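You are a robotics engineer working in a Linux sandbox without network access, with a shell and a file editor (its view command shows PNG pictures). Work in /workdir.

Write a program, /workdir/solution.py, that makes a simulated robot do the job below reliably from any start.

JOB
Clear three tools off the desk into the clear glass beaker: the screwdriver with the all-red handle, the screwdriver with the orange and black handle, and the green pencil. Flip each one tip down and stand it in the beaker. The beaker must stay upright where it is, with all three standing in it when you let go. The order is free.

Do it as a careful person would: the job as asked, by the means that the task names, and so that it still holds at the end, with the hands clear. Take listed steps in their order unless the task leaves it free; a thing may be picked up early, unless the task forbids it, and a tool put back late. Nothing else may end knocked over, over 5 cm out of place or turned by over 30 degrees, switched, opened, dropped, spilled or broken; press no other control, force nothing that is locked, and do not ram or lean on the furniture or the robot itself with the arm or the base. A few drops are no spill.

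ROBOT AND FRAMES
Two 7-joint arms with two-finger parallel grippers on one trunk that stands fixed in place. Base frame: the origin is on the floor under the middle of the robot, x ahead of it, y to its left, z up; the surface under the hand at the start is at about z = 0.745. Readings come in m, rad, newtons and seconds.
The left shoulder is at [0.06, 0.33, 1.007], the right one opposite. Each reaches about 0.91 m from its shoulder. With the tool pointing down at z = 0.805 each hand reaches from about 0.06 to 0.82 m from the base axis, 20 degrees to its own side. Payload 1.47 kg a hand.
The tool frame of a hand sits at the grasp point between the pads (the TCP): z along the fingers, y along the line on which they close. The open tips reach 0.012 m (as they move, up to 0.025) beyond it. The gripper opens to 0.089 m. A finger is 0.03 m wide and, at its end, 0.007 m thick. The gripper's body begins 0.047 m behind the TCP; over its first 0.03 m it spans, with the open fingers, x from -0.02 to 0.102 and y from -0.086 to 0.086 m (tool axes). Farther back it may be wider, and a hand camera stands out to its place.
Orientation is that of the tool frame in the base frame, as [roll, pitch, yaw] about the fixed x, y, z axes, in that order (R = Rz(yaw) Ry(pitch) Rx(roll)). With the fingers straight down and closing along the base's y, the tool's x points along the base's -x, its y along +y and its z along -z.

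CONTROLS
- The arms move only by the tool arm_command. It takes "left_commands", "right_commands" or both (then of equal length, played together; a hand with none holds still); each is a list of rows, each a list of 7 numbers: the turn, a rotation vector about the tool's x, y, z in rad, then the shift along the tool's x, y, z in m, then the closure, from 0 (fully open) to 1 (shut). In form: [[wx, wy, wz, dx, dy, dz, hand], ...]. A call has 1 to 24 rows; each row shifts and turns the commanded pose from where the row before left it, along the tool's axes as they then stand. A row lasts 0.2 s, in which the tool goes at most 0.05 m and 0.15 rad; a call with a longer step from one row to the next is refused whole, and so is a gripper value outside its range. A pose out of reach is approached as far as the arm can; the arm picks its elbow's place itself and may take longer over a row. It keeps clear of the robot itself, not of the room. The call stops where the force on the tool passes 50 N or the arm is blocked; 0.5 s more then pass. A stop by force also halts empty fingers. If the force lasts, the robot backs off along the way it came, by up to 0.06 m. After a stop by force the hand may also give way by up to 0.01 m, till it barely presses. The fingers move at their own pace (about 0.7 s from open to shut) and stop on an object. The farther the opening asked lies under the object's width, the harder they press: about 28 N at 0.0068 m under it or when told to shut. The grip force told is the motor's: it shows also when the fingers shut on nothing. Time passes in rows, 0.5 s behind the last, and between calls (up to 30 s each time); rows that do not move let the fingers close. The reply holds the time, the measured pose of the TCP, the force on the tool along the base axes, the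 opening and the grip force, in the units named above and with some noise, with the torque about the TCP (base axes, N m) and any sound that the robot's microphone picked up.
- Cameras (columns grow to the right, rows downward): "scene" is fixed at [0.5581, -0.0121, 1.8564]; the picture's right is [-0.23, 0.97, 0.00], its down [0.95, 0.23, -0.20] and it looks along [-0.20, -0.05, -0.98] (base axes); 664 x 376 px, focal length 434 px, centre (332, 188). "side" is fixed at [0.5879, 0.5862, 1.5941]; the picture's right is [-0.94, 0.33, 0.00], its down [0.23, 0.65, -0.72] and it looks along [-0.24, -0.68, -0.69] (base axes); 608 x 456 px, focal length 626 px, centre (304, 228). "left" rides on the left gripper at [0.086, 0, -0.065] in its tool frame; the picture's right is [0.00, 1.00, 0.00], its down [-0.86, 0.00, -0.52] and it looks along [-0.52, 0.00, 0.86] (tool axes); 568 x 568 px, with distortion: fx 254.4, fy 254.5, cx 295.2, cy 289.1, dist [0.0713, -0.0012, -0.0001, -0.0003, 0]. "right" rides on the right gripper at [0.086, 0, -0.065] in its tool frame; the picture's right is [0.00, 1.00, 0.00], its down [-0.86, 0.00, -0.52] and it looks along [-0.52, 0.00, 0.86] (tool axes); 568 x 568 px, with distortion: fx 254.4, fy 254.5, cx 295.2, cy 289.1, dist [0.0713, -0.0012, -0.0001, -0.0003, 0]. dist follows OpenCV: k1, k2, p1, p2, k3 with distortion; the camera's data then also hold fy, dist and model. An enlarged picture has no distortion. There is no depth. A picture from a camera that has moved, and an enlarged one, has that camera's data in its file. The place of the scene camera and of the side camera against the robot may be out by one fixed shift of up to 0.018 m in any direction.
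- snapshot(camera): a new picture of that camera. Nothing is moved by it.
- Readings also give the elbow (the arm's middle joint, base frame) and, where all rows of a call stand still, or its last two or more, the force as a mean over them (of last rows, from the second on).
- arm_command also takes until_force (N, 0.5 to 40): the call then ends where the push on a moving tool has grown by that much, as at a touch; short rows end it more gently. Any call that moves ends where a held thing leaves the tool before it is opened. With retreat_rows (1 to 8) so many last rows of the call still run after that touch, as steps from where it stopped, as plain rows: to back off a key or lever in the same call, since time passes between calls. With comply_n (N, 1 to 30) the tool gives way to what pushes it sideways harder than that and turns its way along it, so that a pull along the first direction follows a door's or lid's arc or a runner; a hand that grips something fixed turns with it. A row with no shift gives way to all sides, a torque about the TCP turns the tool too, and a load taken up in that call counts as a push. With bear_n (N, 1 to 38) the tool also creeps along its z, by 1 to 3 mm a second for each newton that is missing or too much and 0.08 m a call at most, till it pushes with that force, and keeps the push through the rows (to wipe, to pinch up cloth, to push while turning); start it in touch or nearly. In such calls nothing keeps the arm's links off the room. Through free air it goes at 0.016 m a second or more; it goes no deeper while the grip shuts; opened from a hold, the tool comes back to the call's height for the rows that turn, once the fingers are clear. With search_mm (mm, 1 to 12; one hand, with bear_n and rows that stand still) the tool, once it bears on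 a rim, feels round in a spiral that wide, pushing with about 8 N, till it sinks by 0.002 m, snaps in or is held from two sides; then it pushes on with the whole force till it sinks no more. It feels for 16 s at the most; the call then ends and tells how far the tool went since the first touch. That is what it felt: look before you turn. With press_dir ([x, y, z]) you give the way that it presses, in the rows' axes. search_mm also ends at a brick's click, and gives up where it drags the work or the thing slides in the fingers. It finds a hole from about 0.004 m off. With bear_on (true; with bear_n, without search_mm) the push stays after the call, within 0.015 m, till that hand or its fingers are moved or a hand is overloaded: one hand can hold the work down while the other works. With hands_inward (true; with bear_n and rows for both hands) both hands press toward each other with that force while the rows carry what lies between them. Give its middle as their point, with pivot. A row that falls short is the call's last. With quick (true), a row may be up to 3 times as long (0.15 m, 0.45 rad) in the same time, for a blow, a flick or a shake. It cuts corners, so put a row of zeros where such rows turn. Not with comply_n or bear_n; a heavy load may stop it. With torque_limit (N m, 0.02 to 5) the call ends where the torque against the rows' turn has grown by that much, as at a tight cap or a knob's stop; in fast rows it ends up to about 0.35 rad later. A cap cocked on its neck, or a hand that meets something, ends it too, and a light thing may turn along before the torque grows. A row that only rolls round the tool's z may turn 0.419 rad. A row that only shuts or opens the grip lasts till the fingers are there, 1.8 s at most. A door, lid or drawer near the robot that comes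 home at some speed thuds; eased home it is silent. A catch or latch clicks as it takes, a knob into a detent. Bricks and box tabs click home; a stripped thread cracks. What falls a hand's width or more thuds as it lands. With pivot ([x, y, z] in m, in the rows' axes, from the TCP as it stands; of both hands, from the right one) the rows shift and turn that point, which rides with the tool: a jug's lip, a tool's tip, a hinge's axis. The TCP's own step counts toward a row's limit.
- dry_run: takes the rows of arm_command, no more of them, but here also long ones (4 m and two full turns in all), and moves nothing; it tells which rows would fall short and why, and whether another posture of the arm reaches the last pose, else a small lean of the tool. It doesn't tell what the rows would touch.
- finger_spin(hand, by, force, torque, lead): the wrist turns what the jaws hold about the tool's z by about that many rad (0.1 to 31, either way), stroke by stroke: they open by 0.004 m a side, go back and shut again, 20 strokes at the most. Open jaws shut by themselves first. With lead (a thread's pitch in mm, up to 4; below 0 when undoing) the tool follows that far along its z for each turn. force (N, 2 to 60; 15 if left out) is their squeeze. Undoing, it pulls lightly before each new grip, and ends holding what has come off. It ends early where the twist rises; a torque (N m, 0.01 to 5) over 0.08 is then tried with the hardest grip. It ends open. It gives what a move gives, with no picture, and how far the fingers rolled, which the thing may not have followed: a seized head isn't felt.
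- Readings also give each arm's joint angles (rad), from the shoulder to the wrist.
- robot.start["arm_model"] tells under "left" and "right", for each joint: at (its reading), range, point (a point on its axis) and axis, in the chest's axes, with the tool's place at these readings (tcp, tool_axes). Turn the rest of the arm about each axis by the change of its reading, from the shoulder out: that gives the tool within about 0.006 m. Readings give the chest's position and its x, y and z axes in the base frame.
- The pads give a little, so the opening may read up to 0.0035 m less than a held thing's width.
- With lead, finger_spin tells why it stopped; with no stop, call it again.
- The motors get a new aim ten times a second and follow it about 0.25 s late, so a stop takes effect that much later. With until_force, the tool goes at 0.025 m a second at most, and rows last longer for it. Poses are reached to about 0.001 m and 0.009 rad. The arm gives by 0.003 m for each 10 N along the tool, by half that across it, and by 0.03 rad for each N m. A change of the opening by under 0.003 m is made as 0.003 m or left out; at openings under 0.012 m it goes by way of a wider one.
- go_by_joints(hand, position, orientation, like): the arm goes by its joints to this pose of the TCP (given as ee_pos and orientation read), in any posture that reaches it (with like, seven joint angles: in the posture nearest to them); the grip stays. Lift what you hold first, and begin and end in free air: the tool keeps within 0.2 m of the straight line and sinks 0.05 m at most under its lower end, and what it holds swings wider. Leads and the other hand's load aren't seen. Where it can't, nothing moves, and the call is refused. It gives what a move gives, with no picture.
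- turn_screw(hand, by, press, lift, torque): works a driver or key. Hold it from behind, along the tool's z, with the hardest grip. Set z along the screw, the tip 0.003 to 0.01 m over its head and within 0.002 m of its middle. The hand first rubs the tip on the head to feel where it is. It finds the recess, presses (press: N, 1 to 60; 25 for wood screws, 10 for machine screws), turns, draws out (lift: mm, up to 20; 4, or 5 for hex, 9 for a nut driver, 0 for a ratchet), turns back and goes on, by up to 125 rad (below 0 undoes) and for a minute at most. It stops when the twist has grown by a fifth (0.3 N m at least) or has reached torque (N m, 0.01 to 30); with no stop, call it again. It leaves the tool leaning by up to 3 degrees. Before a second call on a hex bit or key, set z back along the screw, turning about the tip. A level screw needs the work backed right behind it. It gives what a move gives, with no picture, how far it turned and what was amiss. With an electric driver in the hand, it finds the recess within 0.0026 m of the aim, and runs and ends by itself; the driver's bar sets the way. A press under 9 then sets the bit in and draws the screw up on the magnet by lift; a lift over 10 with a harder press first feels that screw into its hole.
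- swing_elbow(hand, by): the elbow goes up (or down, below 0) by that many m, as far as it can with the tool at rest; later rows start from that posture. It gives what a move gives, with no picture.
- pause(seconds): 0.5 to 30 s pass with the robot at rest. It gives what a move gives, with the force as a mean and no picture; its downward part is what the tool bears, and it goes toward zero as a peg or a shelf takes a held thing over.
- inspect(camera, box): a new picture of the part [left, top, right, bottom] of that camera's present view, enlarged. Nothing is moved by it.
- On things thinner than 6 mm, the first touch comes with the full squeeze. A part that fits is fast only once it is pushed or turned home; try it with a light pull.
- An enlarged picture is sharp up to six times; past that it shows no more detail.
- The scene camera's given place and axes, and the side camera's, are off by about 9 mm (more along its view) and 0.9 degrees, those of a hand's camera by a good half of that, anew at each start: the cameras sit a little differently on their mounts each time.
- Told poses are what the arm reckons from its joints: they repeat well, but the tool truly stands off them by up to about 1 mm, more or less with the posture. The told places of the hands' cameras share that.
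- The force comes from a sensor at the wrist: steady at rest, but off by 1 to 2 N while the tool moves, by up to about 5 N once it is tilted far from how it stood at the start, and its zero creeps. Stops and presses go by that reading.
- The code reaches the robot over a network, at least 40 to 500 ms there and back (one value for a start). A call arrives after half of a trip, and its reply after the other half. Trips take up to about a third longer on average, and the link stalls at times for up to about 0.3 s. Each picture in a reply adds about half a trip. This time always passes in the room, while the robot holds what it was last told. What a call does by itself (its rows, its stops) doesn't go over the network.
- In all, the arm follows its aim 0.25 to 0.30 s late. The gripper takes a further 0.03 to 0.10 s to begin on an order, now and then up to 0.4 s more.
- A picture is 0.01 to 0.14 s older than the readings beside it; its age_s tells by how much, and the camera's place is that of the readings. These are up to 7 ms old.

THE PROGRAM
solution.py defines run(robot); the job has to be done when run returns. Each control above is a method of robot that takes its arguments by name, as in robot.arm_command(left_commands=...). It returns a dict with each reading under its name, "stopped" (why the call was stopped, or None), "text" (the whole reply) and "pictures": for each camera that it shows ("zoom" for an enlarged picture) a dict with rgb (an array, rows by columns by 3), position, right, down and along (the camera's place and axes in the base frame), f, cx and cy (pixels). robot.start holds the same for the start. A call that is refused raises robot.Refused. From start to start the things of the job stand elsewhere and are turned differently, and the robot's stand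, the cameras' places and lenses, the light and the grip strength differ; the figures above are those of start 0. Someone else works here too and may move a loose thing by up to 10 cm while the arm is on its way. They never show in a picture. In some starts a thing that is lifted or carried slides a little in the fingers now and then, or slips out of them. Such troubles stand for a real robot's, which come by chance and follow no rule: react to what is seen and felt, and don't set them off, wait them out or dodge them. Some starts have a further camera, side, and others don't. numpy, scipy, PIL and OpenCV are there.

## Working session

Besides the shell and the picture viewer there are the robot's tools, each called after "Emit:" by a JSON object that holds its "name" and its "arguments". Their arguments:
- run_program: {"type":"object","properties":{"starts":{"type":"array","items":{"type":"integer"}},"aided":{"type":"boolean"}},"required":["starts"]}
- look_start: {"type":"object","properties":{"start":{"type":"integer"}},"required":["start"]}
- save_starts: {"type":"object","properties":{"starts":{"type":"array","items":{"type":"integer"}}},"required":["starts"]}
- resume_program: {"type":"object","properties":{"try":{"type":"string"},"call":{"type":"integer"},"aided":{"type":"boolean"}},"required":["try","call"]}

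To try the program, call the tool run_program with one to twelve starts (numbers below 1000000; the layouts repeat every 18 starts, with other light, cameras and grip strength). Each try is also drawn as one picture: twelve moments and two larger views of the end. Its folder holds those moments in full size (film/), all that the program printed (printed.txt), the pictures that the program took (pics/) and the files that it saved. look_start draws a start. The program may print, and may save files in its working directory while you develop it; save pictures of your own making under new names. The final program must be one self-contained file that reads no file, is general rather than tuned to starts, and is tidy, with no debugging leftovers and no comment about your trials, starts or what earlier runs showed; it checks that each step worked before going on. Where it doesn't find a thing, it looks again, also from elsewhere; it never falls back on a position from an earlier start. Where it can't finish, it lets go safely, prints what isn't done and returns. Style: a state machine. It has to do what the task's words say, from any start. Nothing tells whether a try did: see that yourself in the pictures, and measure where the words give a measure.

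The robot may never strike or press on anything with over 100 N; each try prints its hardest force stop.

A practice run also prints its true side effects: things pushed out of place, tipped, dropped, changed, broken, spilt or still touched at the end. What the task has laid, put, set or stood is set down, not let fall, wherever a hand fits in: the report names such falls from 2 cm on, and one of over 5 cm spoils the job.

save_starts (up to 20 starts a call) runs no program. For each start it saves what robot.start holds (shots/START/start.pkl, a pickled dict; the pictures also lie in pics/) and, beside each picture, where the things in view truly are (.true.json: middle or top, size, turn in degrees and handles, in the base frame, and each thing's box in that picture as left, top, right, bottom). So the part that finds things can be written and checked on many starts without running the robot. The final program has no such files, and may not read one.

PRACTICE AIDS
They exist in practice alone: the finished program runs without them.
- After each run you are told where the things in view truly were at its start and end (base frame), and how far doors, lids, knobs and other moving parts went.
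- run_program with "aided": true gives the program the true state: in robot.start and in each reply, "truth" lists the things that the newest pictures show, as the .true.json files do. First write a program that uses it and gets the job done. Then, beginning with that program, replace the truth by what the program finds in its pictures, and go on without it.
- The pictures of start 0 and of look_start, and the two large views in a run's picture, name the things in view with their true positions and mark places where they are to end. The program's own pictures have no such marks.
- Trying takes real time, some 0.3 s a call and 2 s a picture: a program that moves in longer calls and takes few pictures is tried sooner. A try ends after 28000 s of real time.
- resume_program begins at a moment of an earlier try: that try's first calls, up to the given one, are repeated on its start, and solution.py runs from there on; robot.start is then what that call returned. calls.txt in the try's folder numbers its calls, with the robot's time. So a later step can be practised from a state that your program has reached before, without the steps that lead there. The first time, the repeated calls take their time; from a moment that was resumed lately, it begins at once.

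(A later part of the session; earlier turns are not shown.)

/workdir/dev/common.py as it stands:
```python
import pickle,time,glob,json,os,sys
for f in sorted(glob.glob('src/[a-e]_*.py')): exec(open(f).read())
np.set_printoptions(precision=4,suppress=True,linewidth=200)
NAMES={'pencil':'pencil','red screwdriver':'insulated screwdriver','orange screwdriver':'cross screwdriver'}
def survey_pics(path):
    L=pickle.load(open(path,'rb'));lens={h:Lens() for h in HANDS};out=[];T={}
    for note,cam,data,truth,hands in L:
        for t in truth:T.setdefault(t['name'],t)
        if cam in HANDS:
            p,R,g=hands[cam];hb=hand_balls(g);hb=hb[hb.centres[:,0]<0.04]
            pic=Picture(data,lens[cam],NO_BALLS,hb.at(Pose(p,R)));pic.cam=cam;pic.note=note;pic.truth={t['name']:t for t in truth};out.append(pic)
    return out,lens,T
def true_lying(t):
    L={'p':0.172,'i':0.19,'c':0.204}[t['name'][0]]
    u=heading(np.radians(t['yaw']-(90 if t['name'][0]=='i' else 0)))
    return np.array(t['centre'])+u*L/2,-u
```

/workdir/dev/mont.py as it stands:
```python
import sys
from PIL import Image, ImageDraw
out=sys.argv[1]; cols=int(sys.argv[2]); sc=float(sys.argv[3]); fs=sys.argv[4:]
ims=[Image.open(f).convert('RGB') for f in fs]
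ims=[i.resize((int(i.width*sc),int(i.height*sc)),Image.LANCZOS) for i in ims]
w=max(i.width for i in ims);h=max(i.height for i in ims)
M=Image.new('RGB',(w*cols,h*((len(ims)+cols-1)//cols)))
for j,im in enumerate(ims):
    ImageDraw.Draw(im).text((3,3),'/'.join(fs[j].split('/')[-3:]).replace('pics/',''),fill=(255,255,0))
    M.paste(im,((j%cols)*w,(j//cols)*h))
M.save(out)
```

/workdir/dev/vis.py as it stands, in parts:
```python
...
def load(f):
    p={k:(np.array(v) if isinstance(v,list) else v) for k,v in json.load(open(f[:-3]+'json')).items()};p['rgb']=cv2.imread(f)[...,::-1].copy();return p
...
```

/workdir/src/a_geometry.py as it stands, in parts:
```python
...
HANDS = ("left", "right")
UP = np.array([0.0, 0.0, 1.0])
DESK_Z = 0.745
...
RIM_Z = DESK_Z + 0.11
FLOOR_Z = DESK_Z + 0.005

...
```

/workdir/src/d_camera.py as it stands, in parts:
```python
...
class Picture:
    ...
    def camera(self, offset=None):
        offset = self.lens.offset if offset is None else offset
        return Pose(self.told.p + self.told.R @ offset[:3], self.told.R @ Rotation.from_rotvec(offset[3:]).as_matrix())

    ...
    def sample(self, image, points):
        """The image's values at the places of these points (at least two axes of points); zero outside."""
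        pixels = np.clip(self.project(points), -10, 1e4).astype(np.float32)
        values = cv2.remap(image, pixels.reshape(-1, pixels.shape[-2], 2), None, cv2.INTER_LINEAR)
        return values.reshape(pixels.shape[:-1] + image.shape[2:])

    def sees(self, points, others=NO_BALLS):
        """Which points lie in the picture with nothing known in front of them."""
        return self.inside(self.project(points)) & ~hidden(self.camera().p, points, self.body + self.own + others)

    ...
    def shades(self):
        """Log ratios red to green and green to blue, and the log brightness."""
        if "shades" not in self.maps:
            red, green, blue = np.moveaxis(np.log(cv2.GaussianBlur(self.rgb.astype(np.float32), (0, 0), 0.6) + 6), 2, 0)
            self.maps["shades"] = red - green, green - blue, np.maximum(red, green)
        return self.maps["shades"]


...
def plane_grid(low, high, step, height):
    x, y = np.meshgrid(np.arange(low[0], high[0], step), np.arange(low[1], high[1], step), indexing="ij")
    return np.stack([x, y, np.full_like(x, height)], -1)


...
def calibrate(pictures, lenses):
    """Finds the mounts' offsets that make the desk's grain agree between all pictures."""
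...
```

```bash
cd /workdir && cat dev/exp1.py; cat dev/exp2.py
```

```text
import time, pickle
np.set_printoptions(precision=4,suppress=True,linewidth=170)
PROF={'cross screwdriver':([0,.098,.1,.122,.16,.195,.204],[.003,.003,.0125,.0125,.0165,.016,.008],0.16,0.034),
 'insulated screwdriver':([0,.076,.078,.09,.15,.19],[.0035,.0035,.01,.008,.0115,.009],0.15,0.023),
 'pencil':([0,.172],[.004,.004],0.14,0.008)}
def rod_balls(name,tip,axis):
    S,Rr=PROF[name][:2];s=np.arange(0.003,S[-1]-0.004,0.006)
    return Balls(tip[...,None,:]+s[:,None]*axis[...,None,:],np.interp(s,S,Rr))
class X:
    def __init__(s,robot):
        s.robot=robot;s.r=robot.start;s.arm={h:Arm(robot.start,h) for h in HANDS};s.gap={h:FULL_GAP for h in HANDS}
        s.T={};s.see(robot.start);s.rods={};s.log=[]
    def see(s,r):
        for t in r.get('truth',[]): s.T[t['name']]=t
    def snap(s,cam,note=''):
        r=s.robot.snapshot(camera=cam);s.see(r);s.log.append((note,cam,r['pictures'][cam],r['truth'],{h:(s.pose(h).p,s.pose(h).R,s.r[h+'_finger_gap']) for h in HANDS}));return r
    def zoom(s,cam,P,size,note=''):
        pic=s.robot.start['pictures'][cam];d=P-pic['position'];w=d@pic['along']
        u=pic['cx']+pic['f']*(d@pic['right'])/w;v=pic['cy']+pic['f']*(d@pic['down'])/w;h=size*pic['f']/w
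        H,W=pic['rgb'].shape[:2]
        try:r=s.robot.inspect(camera=cam,box=[int(max(0,u-h)),int(max(0,v-h)),int(min(W,u+h)),int(min(H,v+h))])
        except s.robot.Refused as e:print(e);return
        s.see(r);s.log.append((note,cam,r['pictures']['zoom'],r['truth'],{h:(s.pose(h).p,s.pose(h).R,s.r[h+'_finger_gap']) for h in HANDS}))
    def tell(s,note):
        print('  TRUTH',note,s.r['time_s'],[(n[:5],s.T[n]['centre'],s.T[n]['yaw'],s.T[n]['tilt'],s.T[n]['foot_top_z']) for n in list(PROF)+['glass beaker'] if n in s.T])
    def pose(s,h):return Pose(np.array(s.r[h+'_ee_pos']),Rotation.from_euler('xyz',s.r[h+'_orientation']).as_matrix())
    def q(s,h):return np.array(s.r[h+'_joint angles'])
    def go(s,h,poses,gap=None,step=0.03,angle=0.1,**k):
        if gap is not None:s.gap[h]=gap
        at=s.pose(h);rows=[]
        for goal in poses:
            for nx in at.steps_to(goal,step,angle):
                rows.append([*rotvec(at.R.T@nx.R),*(at.R.T@(nx.p-at.p)),float(np.clip(1-s.gap[h]/FULL_GAP,0,1))]);at=nx
        for i in range(0,len(rows),24):
            s.r=s.robot.arm_command(**{h+'_commands':[[float(x) for x in r] for r in rows[i:i+24]]},**k)
            if s.r['stopped']:break
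        p=s.pose(h);print('go',h,len(rows),s.r['time_s'],p.p,'err',p.p-at.p,rotvec(at.R.T@p.R),'F',s.r[h+'_contact_force'],s.r[h+'_moment'],'gap',s.r[h+'_finger_gap'],s.r[h+'_gripper_force'],s.r['stopped'],s.extra())
    def extra(s):
        return [l for l in s.r['text'].split('\n') if not l.startswith(('left_','right_','chest','time_s','left joints','right joints'))]
    def jgo(s,h,q):
        p=s.arm[h].pose(q)
        s.r=s.robot.go_by_joints(hand=h,position=p.p.tolist(),orientation=Rotation.from_matrix(p.R).as_euler('xyz').tolist(),like=q.tolist())
        print('jgo',h,s.r['time_s'],q,s.q(h)-q,'gap',s.r[h+'_finger_gap'],s.r['stopped'],s.extra())
    def body(s,h,Q,held=None):
        t,l=s.arm[h].links(Q);hb=hand_balls(s.gap[h] or 0.03)
        if held is not None:hb=hb+held
        return hb.at(t),l
    def clear(s,h,Q,held=None,bench=True):
        o='left' if h=='right' else 'right'
        a,b=s.body(o,s.q(o)[None]);other=a+b;other=Balls(other.centres[0],other.radii)+s.arm[o].column()
        hb,l=s.body(h,Q,held);al=hb+l;c,r=al.centres,al.radii
        g=np.minimum(al.gap_to(other),(hb+l[:WRIST_BALLS]).gap_to(s.arm[h].column()))
        g=np.minimum(g,(c[...,2]-r-DESK_Z).min(-1))
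        g=np.minimum(g,(np.hypot(c[...,0]+0.1,c[...,1])-0.04-r).min(-1))
        if bench:g=np.minimum(g,(np.maximum(0.51-c[...,0],c[...,2]-0.91)-r).min(-1))
        B=np.array(s.T['glass beaker']['centre'])
        g=np.minimum(g,(np.maximum(np.hypot(c[...,0]-B[0],c[...,1]-B[1])-0.036,c[...,2]-RIM_Z)-r).min(-1))
        for rb in s.rods.values():g=np.minimum(g,al.gap_to(rb))
        return g
    def line_ok(s,h,a,b,held):
        n=int(np.abs(a-b).max()/0.06)+2;Q=a+np.linspace(0,1,n)[:,None]*(b-a)
        g=s.clear(h,Q,held);P=s.arm[h].forward(Q)[0].p
        t=np.clip((P-P[0])@(P[-1]-P[0])/(np.sum((P[-1]-P[0])**2)+1e-9),0,1)
        return g.min()>min(0.025,g[0]-0.003,g[-1]-0.003) and P[:,2].min()>min(P[0,2],P[-1,2])-0.04 and np.linalg.norm(P-P[0]-t[:,None]*(P[-1]-P[0]),axis=1).max()<0.18
    def best(s,h,pose,then=(),held=None):
        A=s.arm[h];Q=A.postures(pose)
        if not len(Q):return None,99
        c=A.awkwardness(Q)+0.1*np.abs(Q-s.q(h)).sum(1)+100*(s.clear(h,Q,held)<0.01)
        if then:c=c+100*~A.follow(Q,then)[1]
        return Q[np.argmin(c)],c.min()
    def travel(s,h,q,held=None):
        a=s.q(h);rng=np.random.default_rng(0)
        if not s.line_ok(h,a,q,held):
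            for k in range(400):
                v=np.clip((a+q)/2+rng.normal(0,0.1+k*0.002,7),s.arm[h].low+.2,s.arm[h].high-.2)
                if s.line_ok(h,a,v,held) and s.line_ok(h,v,q,held):break
            else:raise Trouble('no way')
            s.jgo(h,v)
        s.jgo(h,q)
    def look(s,h,target,az,elev,dist,note=''):
        eye=target+dist*heading(az,np.pi/2-elev);c=[]
        for roll in np.arange(0,6.28,0.52):
            C=frame(target-eye,np.array([np.cos(roll),np.sin(roll),0.01]));R=C@CAMERA_AXES_IN_HAND.T
            c.append(s.best(h,Pose(eye-R@CAMERA_IN_HAND,R)))
        q,cost=min(c,key=lambda x:x[1])
        if cost<50:s.travel(h,q);s.snap(h,note)
        else:print('no look')
    def park(s,h):
        sg=1 if h=='left' else -1
        s.travel(h,s.best(h,Pose(np.array([0.27,sg*0.5,1.08]),frame(-UP,np.array([0,-sg,0.]))))[0])
    def lying(s,name):
        t=s.T[name];yaw=np.radians(t['yaw']-(90 if name[0]=='i' else 0));u=heading(yaw)
        return np.array(t['centre'])+u*PROF[name][0][-1]/2,-u
    def pick(s,h,name,theta):
        S,Rr,at,w=PROF[name]
        def grasp():
            tip,axis=s.lying(name);R=frame(-UP*np.cos(theta)-axis*np.sin(theta),-axis)
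            g=tip+at*axis;depth=finger_reach(w)*np.cos(theta)+0.015*np.sin(theta)
            z=DESK_Z+depth+(0.001 if name=='pencil' else 0.002)
            back=min(z-g[2],0.02)
            return Pose(np.array([g[0],g[1],z])+axis*(finger_reach(w)*np.sin(theta)-0.015*np.cos(theta))*(1 if name=='pencil' else 0.5),R),tip,axis
        G,tip,axis=grasp();pre=G.shifted(UP*(0.19 if G.p[0]>0.5 else 0.13))
        s.go(h,[s.pose(h)],w+0.03)
        q,c=s.best(h,pre,pre.steps_to(G,0.02,0.1));print('pick',name,c)
        s.travel(h,q);s.snap(h,'pre '+name);s.tell('pre')
        G,tip,axis=grasp()
        s.go(h,[G.shifted(0.06*UP)]);s.snap(h,'near '+name);s.tell('near');G,tip,axis=grasp()
        s.go(h,[G.shifted(0.012*UP)]);s.go(h,[G],step=0.005,until_force=5)
        s.snap(h,'at '+name);s.tell('at')
        s.go(h,[s.pose(h)],0);s.snap(h,'shut '+name);s.tell('shut');P=s.pose(h)
        tip,axis=s.lying(name)
        tip_h,axis_h=P.R.T@(tip-P.p),P.R.T@axis;print('in hand',tip_h,axis_h)
        tip_h[1]=0;axis_h[1]=0
        s.go(h,[pre]);s.r=s.robot.pause(seconds=1);print('weight',s.r[h+'_mean force']);s.snap(h,'lifted '+name);s.tell('lifted')
        print('expected centre',s.pose(h).place((tip_h+axis_h*S[-1]/2)[None]))
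        return tip_h,axis_h
    def place(s,h,name,tip_h,axis_h,psi,t,e,lean):
        S,Rr,at,w=PROF[name];B=np.array(s.T['glass beaker']['centre']);B[2]=FLOOR_Z
        held=rod_balls(name,tip_h,axis_h)
        tip=B-t*heading(psi)+e*heading(psi+np.pi/2)
        if lean is None:
            for lean in np.arange(0,0.7,0.005):
                ax=heading(psi,lean);sr=(RIM_Z-FLOOR_Z)/ax[2]
                if np.linalg.norm((tip+sr*ax-B)[:2])+np.interp(sr,S,Rr)/np.cos(lean)>BEAKER_INSIDE-0.002:break
        ax=heading(psi,lean);H=frame(axis_h,np.array([0,1.,0]));c=[]
        for spin in np.arange(0,6.28,0.26):
            R=frame(ax,heading(spin))@H.T;end=Pose(tip-R@tip_h,R)
            top=Pose(B+e*heading(psi+np.pi/2)+0.13*UP-R@tip_h,R)
            q,cost=s.best(h,top,top.steps_to(end,0.02,0.1),held)
            if cost<50:
                g=s.clear(h,s.arm[h].follow(q[None],top.steps_to(end,0.02,0.1))[0][0]).min();cost+=200*max(0,0.025-g)
                c.append((cost,q,top,end,g))
        cost,q,top,end,g=min(c,key=lambda x:x[0]);print('place',name,'lean',np.degrees(lean),cost,g,end.R[:,2])
        s.travel(h,q,held);s.snap(h,'over '+name);s.tell('over');print('expected centre',s.pose(h).place((tip_h+axis_h*S[-1]/2)[None]))
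        o='left' if h=='right' else 'right'
        s.snap(o,'watch over '+name)
        s.go(h,[top.towards(end,0.85)],step=0.01,until_force=4)
        s.go(h,[s.pose(h).towards(end,1.0),end.shifted(-0.008*UP)],step=0.003,until_force=2)
        print('tip at',s.pose(h).place(tip_h[None])-B)
        s.snap(h,'in '+name);s.tell('in')
        s.go(h,[s.pose(h)],w+0.014);s.snap(h,'open '+name);s.tell('open')
        P=s.pose(h);s.go(h,[P.shifted(-0.05*P.R[:,2]),P.shifted(-0.07*P.R[:,2]+0.06*UP)],step=0.012)
        s.r=s.robot.pause(seconds=2);s.snap(h,'out '+name);s.snap(o,'watch out '+name);s.zoom('side',B+0.1*UP,0.13,'out '+name);s.tell('out')
        s.rods[name]=rod_balls(name,tip,heading(psi,max(lean,0.3)))
def run(robot):
    x=X(robot)
    try:
        x.park('left');x.park('right');x.snap('scene');x.tell('start')
        B=np.array(x.T['glass beaker']['centre'])+0.1*UP
        for h,name,th,psi,t,e,lean in PLAN:
            o='left' if h=='right' else 'right'
            x.park(o)
            ih=x.pick(h,name,np.radians(th))
            x.look(o,B,np.pi/2*(1 if o=='left' else -1),0.5,0.36,'watch')
            x.place(h,name,*ih,np.radians(psi),t,e,lean)
        x.park(h);x.r=robot.pause(seconds=10);x.zoom('side',B,0.13);x.zoom('scene',B,0.13);x.tell('end')
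    finally:
        pickle.dump(x.log,open('log.pkl','wb'))

def run(robot):
    x=X(robot)
    try:
        def view(h,eye,target,top):
            C=frame(np.array(target,float)-eye,np.cross(np.array(target,float)-eye,top));R=C@CAMERA_AXES_IN_HAND.T
            q,c=x.best(h,Pose(np.array(eye)-R@CAMERA_IN_HAND,R))
            if c>50:print('no view',h,eye,c);return
            x.travel(h,q);x.snap(h,'survey')
        x.T.setdefault('glass beaker',{'centre':[0.4,0,0.8]})
        for h in HANDS:x.park(h)
        for h,sg in (('left',1),('right',-1)):
            view(h,[0.36,sg*0.30,1.14],[0.34,sg*0.24,DESK_Z],np.array([0,-sg,0.]))
            view(h,[0.50,sg*0.20,1.14],[0.42,sg*0.20,DESK_Z],np.array([1.,0,0]))
            view(h,[0.27,sg*0.08,1.10],[0.38,sg*0.12,DESK_Z],np.array([-1.,-sg*0.6,0]))
            if h=='right':
                c=np.array(x.T['insulated screwdriver']['centre'])
                for dx,dy in ((0.02,-0.08),(-0.04,0.09),(-0.14,-0.03)):
                    view(h,c+[dx,dy,0.36],c+[-0.06,0,0],np.array([1.,0,0]))
            x.park(h)
        x.snap('scene')
    finally:
        pickle.dump(x.log,open('log.pkl','wb'))
```

```bash
cd /workdir && ls runs/006_start1/pics runs/005_start0/pics | head -150; python3 - <<'E'
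import json
d=json.load(open('shots/0/pics/000_scene.true.json')) if __import__('os').path.exists('shots/0/pics/000_scene.true.json') else None
print(json.dumps(d)[:3500])
E
```

```text
runs/005_start0/pics:
000_left.json
000_left.png
000_right.json
000_right.png
000_scene.json
000_scene.png
000_side.json
000_side.png
003_scene.json
003_scene.png
007_right.json
007_right.png
010_right.json
010_right.png
013_right.json
013_right.png
015_right.json
015_right.png
019_right.json
019_right.png
022_left.json
022_left.png
026_right.json
026_right.png
027_left.json
027_left.png
031_right.json
031_right.png
033_right.json
033_right.png
037_right.json
037_right.png
038_left.json
038_left.png
039_zoom.json
039_zoom.png
045_right.json
045_right.png
048_right.json
048_right.png
051_right.json
051_right.png
054_right.json
054_right.png
057_right.json
057_right.png
060_left.json
060_left.png
063_right.json
063_right.png
064_left.json
064_left.png
068_right.json
068_right.png
070_right.json
070_right.png
074_right.json
074_right.png
075_left.json
075_left.png
076_zoom.json
076_zoom.png
083_left.json
083_left.png
085_left.json
085_left.png
088_left.json
088_left.png
091_left.json
091_left.png
094_left.json
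094_left.png
097_right.json
097_right.png
101_left.json
101_left.png
102_right.json
102_right.png
106_left.json
106_left.png
108_left.json
108_left.png
112_left.json
112_left.png
113_right.json
113_right.png
114_zoom.json
114_zoom.png
118_zoom.json
118_zoom.png
119_zoom.json
119_zoom.png

runs/006_start1/pics:
000_left.json
000_left.png
000_right.json
000_right.png
000_scene.json
000_scene.png
000_side.json
000_side.png
005_left.json
005_left.png
008_left.json
008_left.png
010_left.json
010_left.png
014_right.json
014_right.png
017_right.json
017_right.png
019_right.json
019_right.png
022_right.json
022_right.png
024_right.json
024_right.png
027_right.json
027_right.png
029_scene.json
029_scene.png
{"time_s": 0.0, "things": [{"name": "insulated screwdriver", "centre": [0.678, -0.235, 0.755], "size": [0.023, 0.02, 0.19], "yaw": 103.0, "tilt": 90, "foot_top_z": [0.74, 0.77], "box": [232, 268, 244, 347]}, {"name": "glass beaker", "centre": [0.395, -0.194, 0.8], "size": [0.072, 0.07, 0.11], "yaw": -78.0, "tilt": 0, "foot_top_z": [0.745, 0.855], "box": [262, 179, 294, 213]}, {"name": "cross screwdriver", "centre": [0.375, 0.113, 0.76], "size": [0.204, 0.034, 0.031], "yaw": -135.0, "tilt": 0, "foot_top_z": [0.745, 0.776], "handles": [[0.415, 0.153, 0.76]], "box": [393, 208, 426, 256]}, {"name": "pencil", "centre": [0.263, -0.079, 0.749], "size": [0.172, 0.008, 0.008], "yaw": 136.0, "tilt": 0, "foot_top_z": [0.745, 0.753], "box": [308, 146, 365, 181]}, {"name": "speaker plug", "centre": [0.478, 0.08, 0.752], "size": [0.013, 0.013, 0.07], "yaw": -177.0, "tilt": 90, "foot_top_z": [0.745, 0.758], "box": [362, 252, 392, 261]}, {"name": "dummy load", "centre": [0.558, 0.16, 0.781], "size": [0.14, 0.085, 0.072], "yaw": -90.0, "tilt": 0, "foot_top_z": [0.745, 0.817], "box": [373, 272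, 439, 322]}, {"name": "speaker lead", "centre": [0.524, -0.065, 0.748], "corners": [[0.525, -0.202, 0.748], [0.535, 0.09, 0.757], [0.478, 0.039, 0.752], [0.494, -0.199, 0.748]], "top_z": 0.757, "box": [265, 234, 378, 293]}, {"name": "amplifier cord", "centre": [0.611, -0.078, 0.768], "corners": [[0.655, 0.238, 0.805], [0.655, 0.238, 0.805], [0.571, -0.361, 0.85], [0.571, -0.361, 0.85]], "top_z": 0.861, "box": [204, 251, 432, 349]}, {"name": "note pad", "centre": [0.738, -0.028, 0.857], "size": [0.148, 0.09, 0.008], "yaw": -121.0, "tilt": 0, "foot_top_z": [0.853, 0.861], "box": [272, 320, 349, 376]}, {"name": "fuse cap", "centre": [0.544, -0.5, 0.896], "size": [0.016, 0.016, 0.009], "yaw": -91.0, "tilt": 90, "foot_top_z": [0.888, 0.904], "box": [122, 220, 131, 226]}]}
```

```bash
cd /workdir && python3 dev/mont.py dev/m.png 3 0.9 $(ls runs/006_start1/pics/*_left.png runs/006_start1/pics/*_right.png | grep -v 000_ | sort | head -9)
```

```text
(no output)
```

View /workdir/dev/m.png

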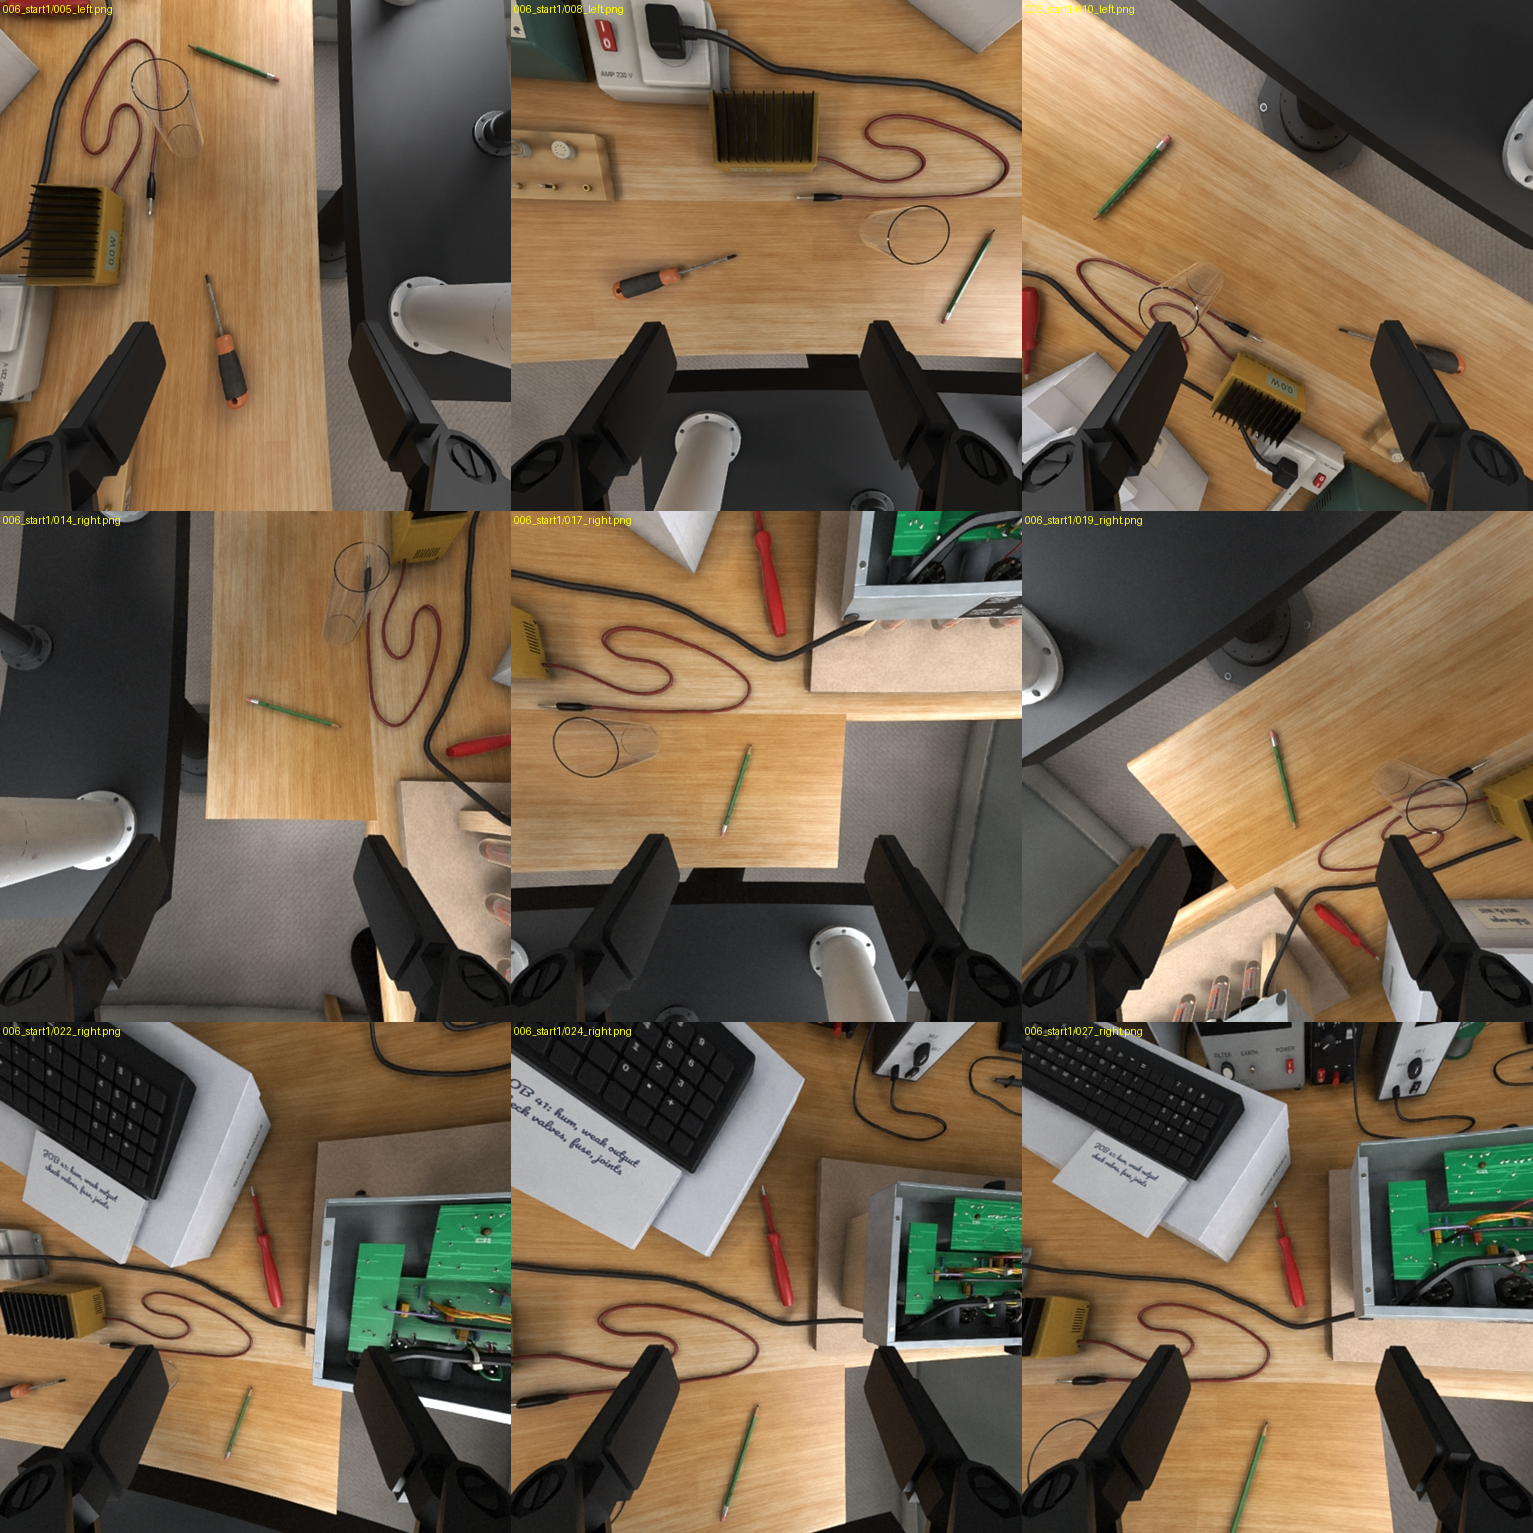

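```bash
cd /workdir && sed -i 's/^FLOOR_Z = DESK_Z + 0.005/FLOOR_Z = DESK_Z + 0.01/' src/a_geometry.py && cat > dev/t7.py <<'E'
exec(open('dev/common.py').read())
cal={}
for st in (1,2,3,5,7,10,14,15,17):
    pics,lens,T=survey_pics(f'runs/006_start{st}/log.pkl')
    n=calibrate(pics[:6],[lens[h] for h in HANDS])
    cal[st]={h:(lens[h].offset,lens[h].wood) for h in HANDS}
    print(st,n,[ (lens[h].offset,lens[h].wood) for h in HANDS])
pickle.dump(cal,open('dev/cal.pkl','wb'))
E
python3 dev/t7.py
cat >> dev/common.py <<'E'
def cal_pics(st):
    pics,lens,T=survey_pics(f'runs/006_start{st}/log.pkl');c=pickle.load(open('dev/cal.pkl','rb'))[st]
    for h in HANDS:lens[h].offset,lens[h].wood=c[h]
    return pics,lens,T
STARTS=(1,2,3,5,7,10,14,15,17)
E
cat > dev/t8.py <<'E'
exec(open('dev/common.py').read())
# rectified strips along each tool, for each view
cols=[]
for name in NAMES.values():
    rows=[]
    for st in STARTS:
        pics,lens,T=cal_pics(st)
        tip,ax=true_lying(T[name]);side=np.cross(UP,ax)
        s=np.arange(-0.015,0.22,0.0005);w=np.arange(-0.02,0.02,0.0005)
        G=tip+s[None,:,None]*ax+w[:,None,None]*side
        k=0
        for p in sorted(pics,key=lambda p:-p.sees(G[40,::20]).mean()+0.3*np.linalg.norm(p.camera().p-tip))[:2]:
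            im=p.sample(p.rgb,G).copy();im[40,::6]=255;im[::4,30]=255;im[-1]=0
            rows.append(im)
    cols.append(np.concatenate(rows))
cv2.imwrite('dev/m.png',np.concatenate(cols,1)[...,::-1])
E
python3 dev/t8.py
```

```text
1 1245 [(array([ 0.0038, -0.0047,  0.0032, -0.0058,  0.0074,  0.004 ]), array([0.2475, 0.3548, 5.1622], dtype=float32)), (array([ 0.0037, -0.0036,  0.0015,  0.0036, -0.0057, -0.0013]), array([0.2371, 0.3564, 5.1749], dtype=float32))]
2 1173 [(array([-0.0011,  0.0003,  0.0103,  0.0059, -0.0075, -0.0101]), array([0.2   , 0.3448, 5.3518], dtype=float32)), (array([ 0.0021,  0.003 ,  0.0026, -0.0079, -0.0031, -0.006 ]), array([0.229 , 0.3833, 5.2555], dtype=float32))]
3 1399 [(array([-0.0037,  0.002 ,  0.0058,  0.0046,  0.0019,  0.0055]), array([0.2217, 0.3533, 5.1896], dtype=float32)), (array([ 0.003 , -0.0002, -0.0119,  0.0087, -0.0005, -0.002 ]), array([0.2016, 0.3671, 5.2726], dtype=float32))]
5 1187 [(array([-0.001 ,  0.0015, -0.0001, -0.004 ,  0.0024,  0.0014]), array([0.2318, 0.3609, 5.2671], dtype=float32)), (array([ 0.0003, -0.0037, -0.0021,  0.0076, -0.0019, -0.0025]), array([0.2207, 0.3873, 5.3765], dtype=float32))]
7 1308 [(array([-0.0008, -0.0016, -0.0012,  0.0042, -0.0001,  0.0043]), array([0.2636, 0.3843, 5.3377], dtype=float32)), (array([ 0.001 , -0.0027,  0.0087, -0.0058,  0.0029, -0.0037]), array([0.2676, 0.3882, 5.2248], dtype=float32))]
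10 1420 [(array([-0.0001,  0.0005,  0.001 , -0.0088,  0.0003,  0.017 ]), array([0.3083, 0.4519, 5.3428], dtype=float32)), (array([ 0.002 ,  0.0064, -0.0021,  0.0083, -0.0069,  0.0195]), array([0.2639, 0.4305, 5.2261], dtype=float32))]
14 1095 [(array([-0.0006,  0.005 ,  0.0034,  0.0015,  0.0042, -0.0001]), array([0.2421, 0.3704, 5.3086], dtype=float32)), (array([-0.0014, -0.0089, -0.    , -0.0001, -0.0022, -0.0009]), array([0.213 , 0.3971, 5.3038], dtype=float32))]
15 1123 [(array([ 0.0002, -0.0048,  0.0038,  0.0053,  0.0082, -0.0026]), array([0.277 , 0.4103, 5.2106], dtype=float32)), (array([ 0.0016,  0.0004, -0.0085, -0.0029, -0.0166,  0.0025]), array([0.2507, 0.4406, 5.1611], dtype=float32))]
17 971 [(array([ 0.0005,  0.0005,  0.0028, -0.0025,  0.0022,  0.0042]), array([0.2421, 0.3691, 5.3003], dtype=float32)), (array([-0.0007,  0.0008,  0.0043,  0.0075,  0.0007, -0.0016]), array([0.255 , 0.4049, 5.3382], dtype=float32))]
```

View /workdir/dev/m.png

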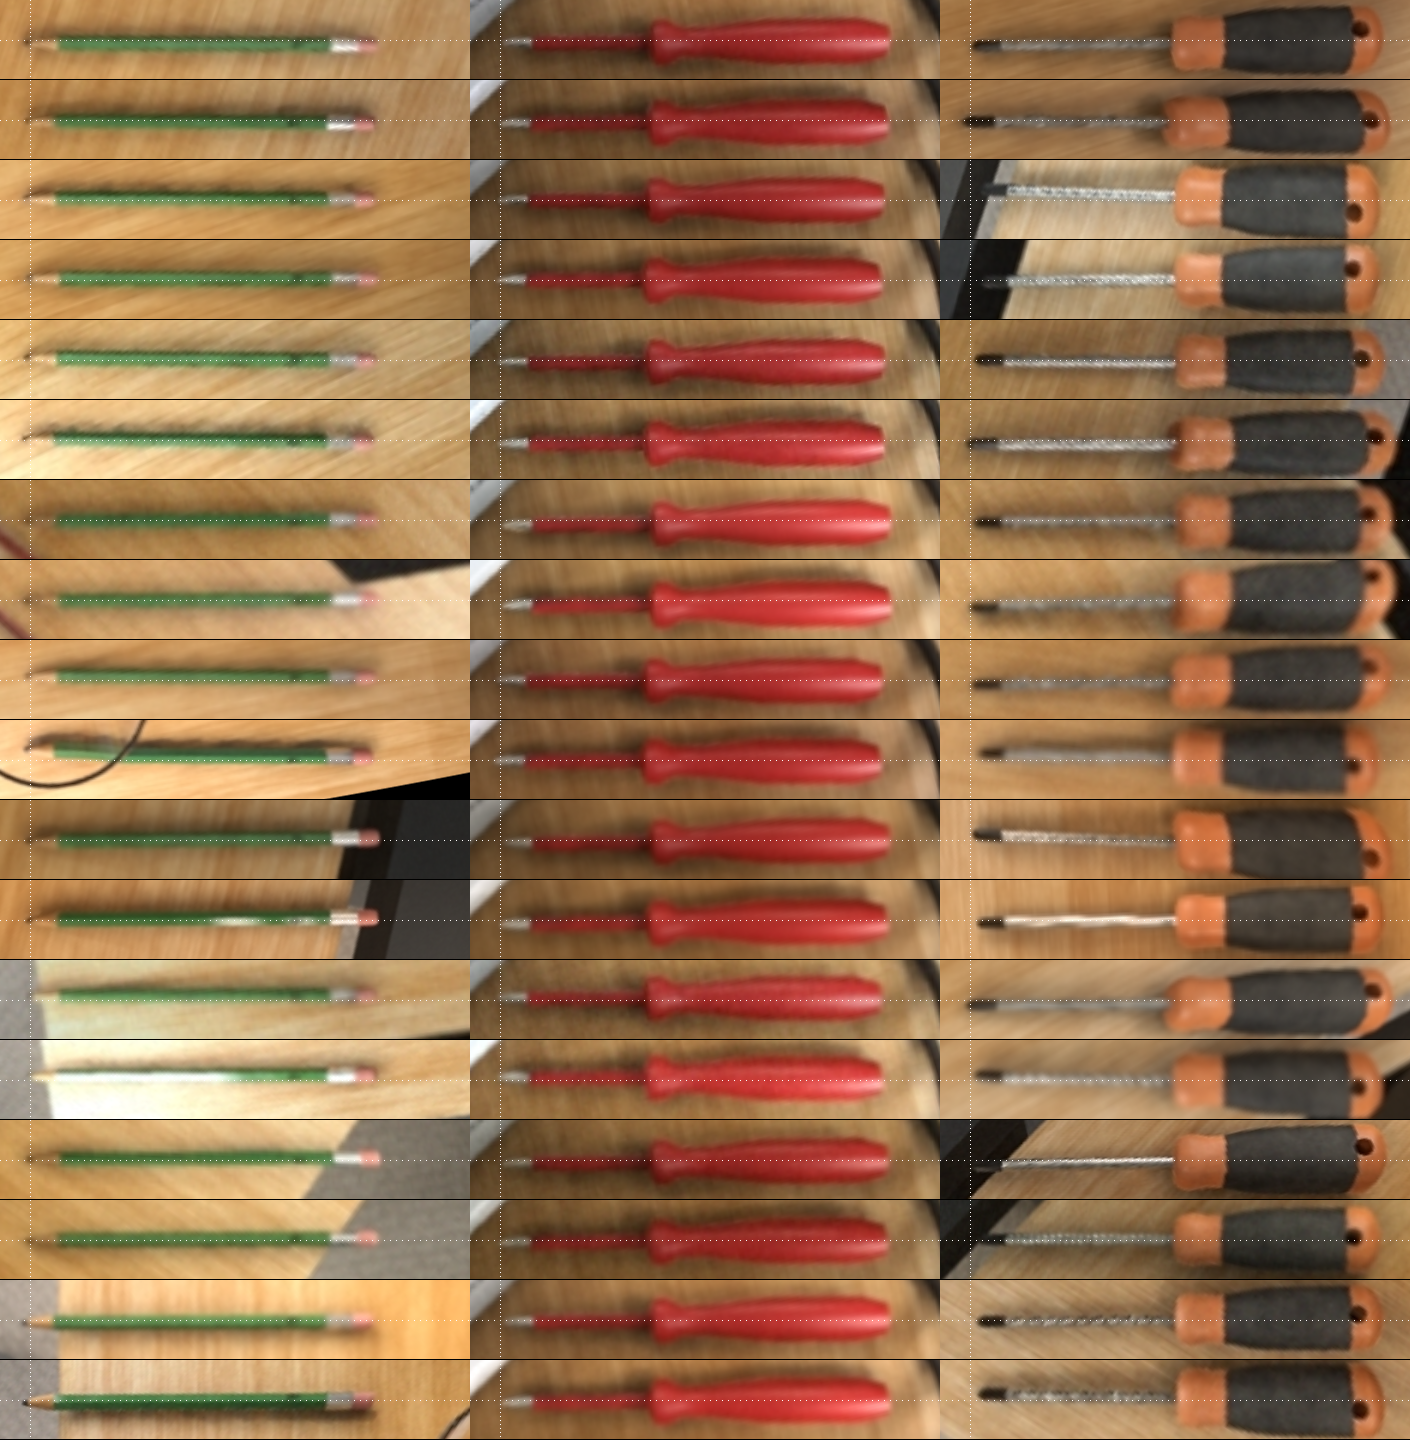

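```bash
cd /workdir && cat > dev/t9.py <<'E'
exec(open('dev/common.py').read())
bands={'pencil':[('green',.02,.14,.001),('ferrule',.152,.161,.001),('eraser',.166,.170,.001)],'insulated screwdriver':[('shaft',.02,.07,.001),('handle',.1,.18,.005)],'cross screwdriver':[('steel',.03,.09,.0005),('orange',.107,.122,.006),('black',.135,.18,.008),('end',.194,.199,.005)]}
D={}
for st in STARTS:
    pics,lens,T=cal_pics(st)
    for p in pics:
        sh=np.stack(p.shades(),-1)-p.lens.wood
        for name in bands:
            tip,ax=true_lying(T[name]);side=np.cross(UP,ax)
            for b,s0,s1,w in bands[name]:
                G=tip+np.linspace(s0,s1,20)[None,:,None]*ax+np.linspace(-w,w,3)[:,None,None]*side
                ok=p.sees(G)
                if name[0]=='i' and pics.index(p)<6:continue
                D.setdefault(b,[]).append(p.sample(sh,G)[ok])
        G=plane_grid((0.24,-0.2),(0.45,0.4),0.01,DESK_Z);D.setdefault('wood',[]).append(p.sample(sh,G)[p.sees(G)])
        if pics.index(p)>=6:
            a=sh[(p.shades()[0]<-0.5)];D.setdefault('pcb',[]).append(a[::20])
for b,v in D.items():
    v=np.concatenate(v);print(b,len(v));print(np.percentile(v,[3,10,50,90,97],axis=0).T.round(2))
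E
python3 dev/t9.py; python3 dev/mont.py dev/m.png 4 0.68 runs/005_start0/pics/{010_right,013_right,019_right,026_right,027_left,031_right,038_left,048_right,057_right,063_right,064_left,075_left,088_left,094_left,101_left,102_right}.png
```

```text
green 4054
[[-0.7  -0.62 -0.49 -0.28 -0.22]
 [-0.31 -0.22  0.09  0.17  0.21]
 [-0.9  -0.75 -0.41 -0.1   0.15]]
ferrule 4080
[[-0.27 -0.24 -0.18 -0.08 -0.01]
 [-0.38 -0.35 -0.3  -0.23 -0.18]
 [-0.39 -0.3  -0.09  0.17  0.22]]
eraser 4061
[[-0.21  0.02  0.12  0.2   0.24]
 [-0.34 -0.32 -0.26 -0.17 -0.14]
 [-0.46 -0.33 -0.02  0.15  0.22]]
steel 2441
[[-0.22 -0.19 -0.13 -0.05  0.02]
 [-0.34 -0.3  -0.22 -0.13 -0.02]
 [-0.58 -0.46 -0.3  -0.05  0.1 ]]
orange 2292
[[ 0.08  0.16  0.23  0.28  0.31]
 [-0.16 -0.06  0.03  0.1   0.13]
 [-0.81 -0.23 -0.01  0.1   0.15]]
black 2358
[[-0.23 -0.21 -0.19 -0.12  0.13]
 [-0.34 -0.33 -0.29 -0.23 -0.09]
 [-1.49 -1.33 -1.07 -0.86 -0.56]]
end 2260
[[-0.18 -0.06  0.25  0.4   0.46]
 [-0.28 -0.22  0.08  0.33  0.44]
 [-1.24 -0.97 -0.2   0.07  0.14]]
wood 72909
[[-0.16 -0.08  0.    0.05  0.07]
 [-0.22 -0.13  0.02  0.13  0.17]
 [-0.51 -0.2  -0.    0.15  0.22]]
shaft 1620
[[ 0.47  0.57  0.76  0.86  0.89]
 [-0.32 -0.3  -0.25 -0.18 -0.15]
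 [-0.62 -0.54 -0.42 -0.29 -0.25]]
handle 1620
[[ 0.57  0.72  0.91  1.06  1.12]
 [-0.38 -0.36 -0.32 -0.26 -0.21]
 [-0.31 -0.22 -0.06  0.1   0.17]]
pcb 18904
[[-1.92 -1.78 -1.31 -0.87 -0.78]
 [-0.11 -0.06  0.06  0.13  0.15]
 [-1.14 -0.73 -0.19 -0.02  0.04]]
```

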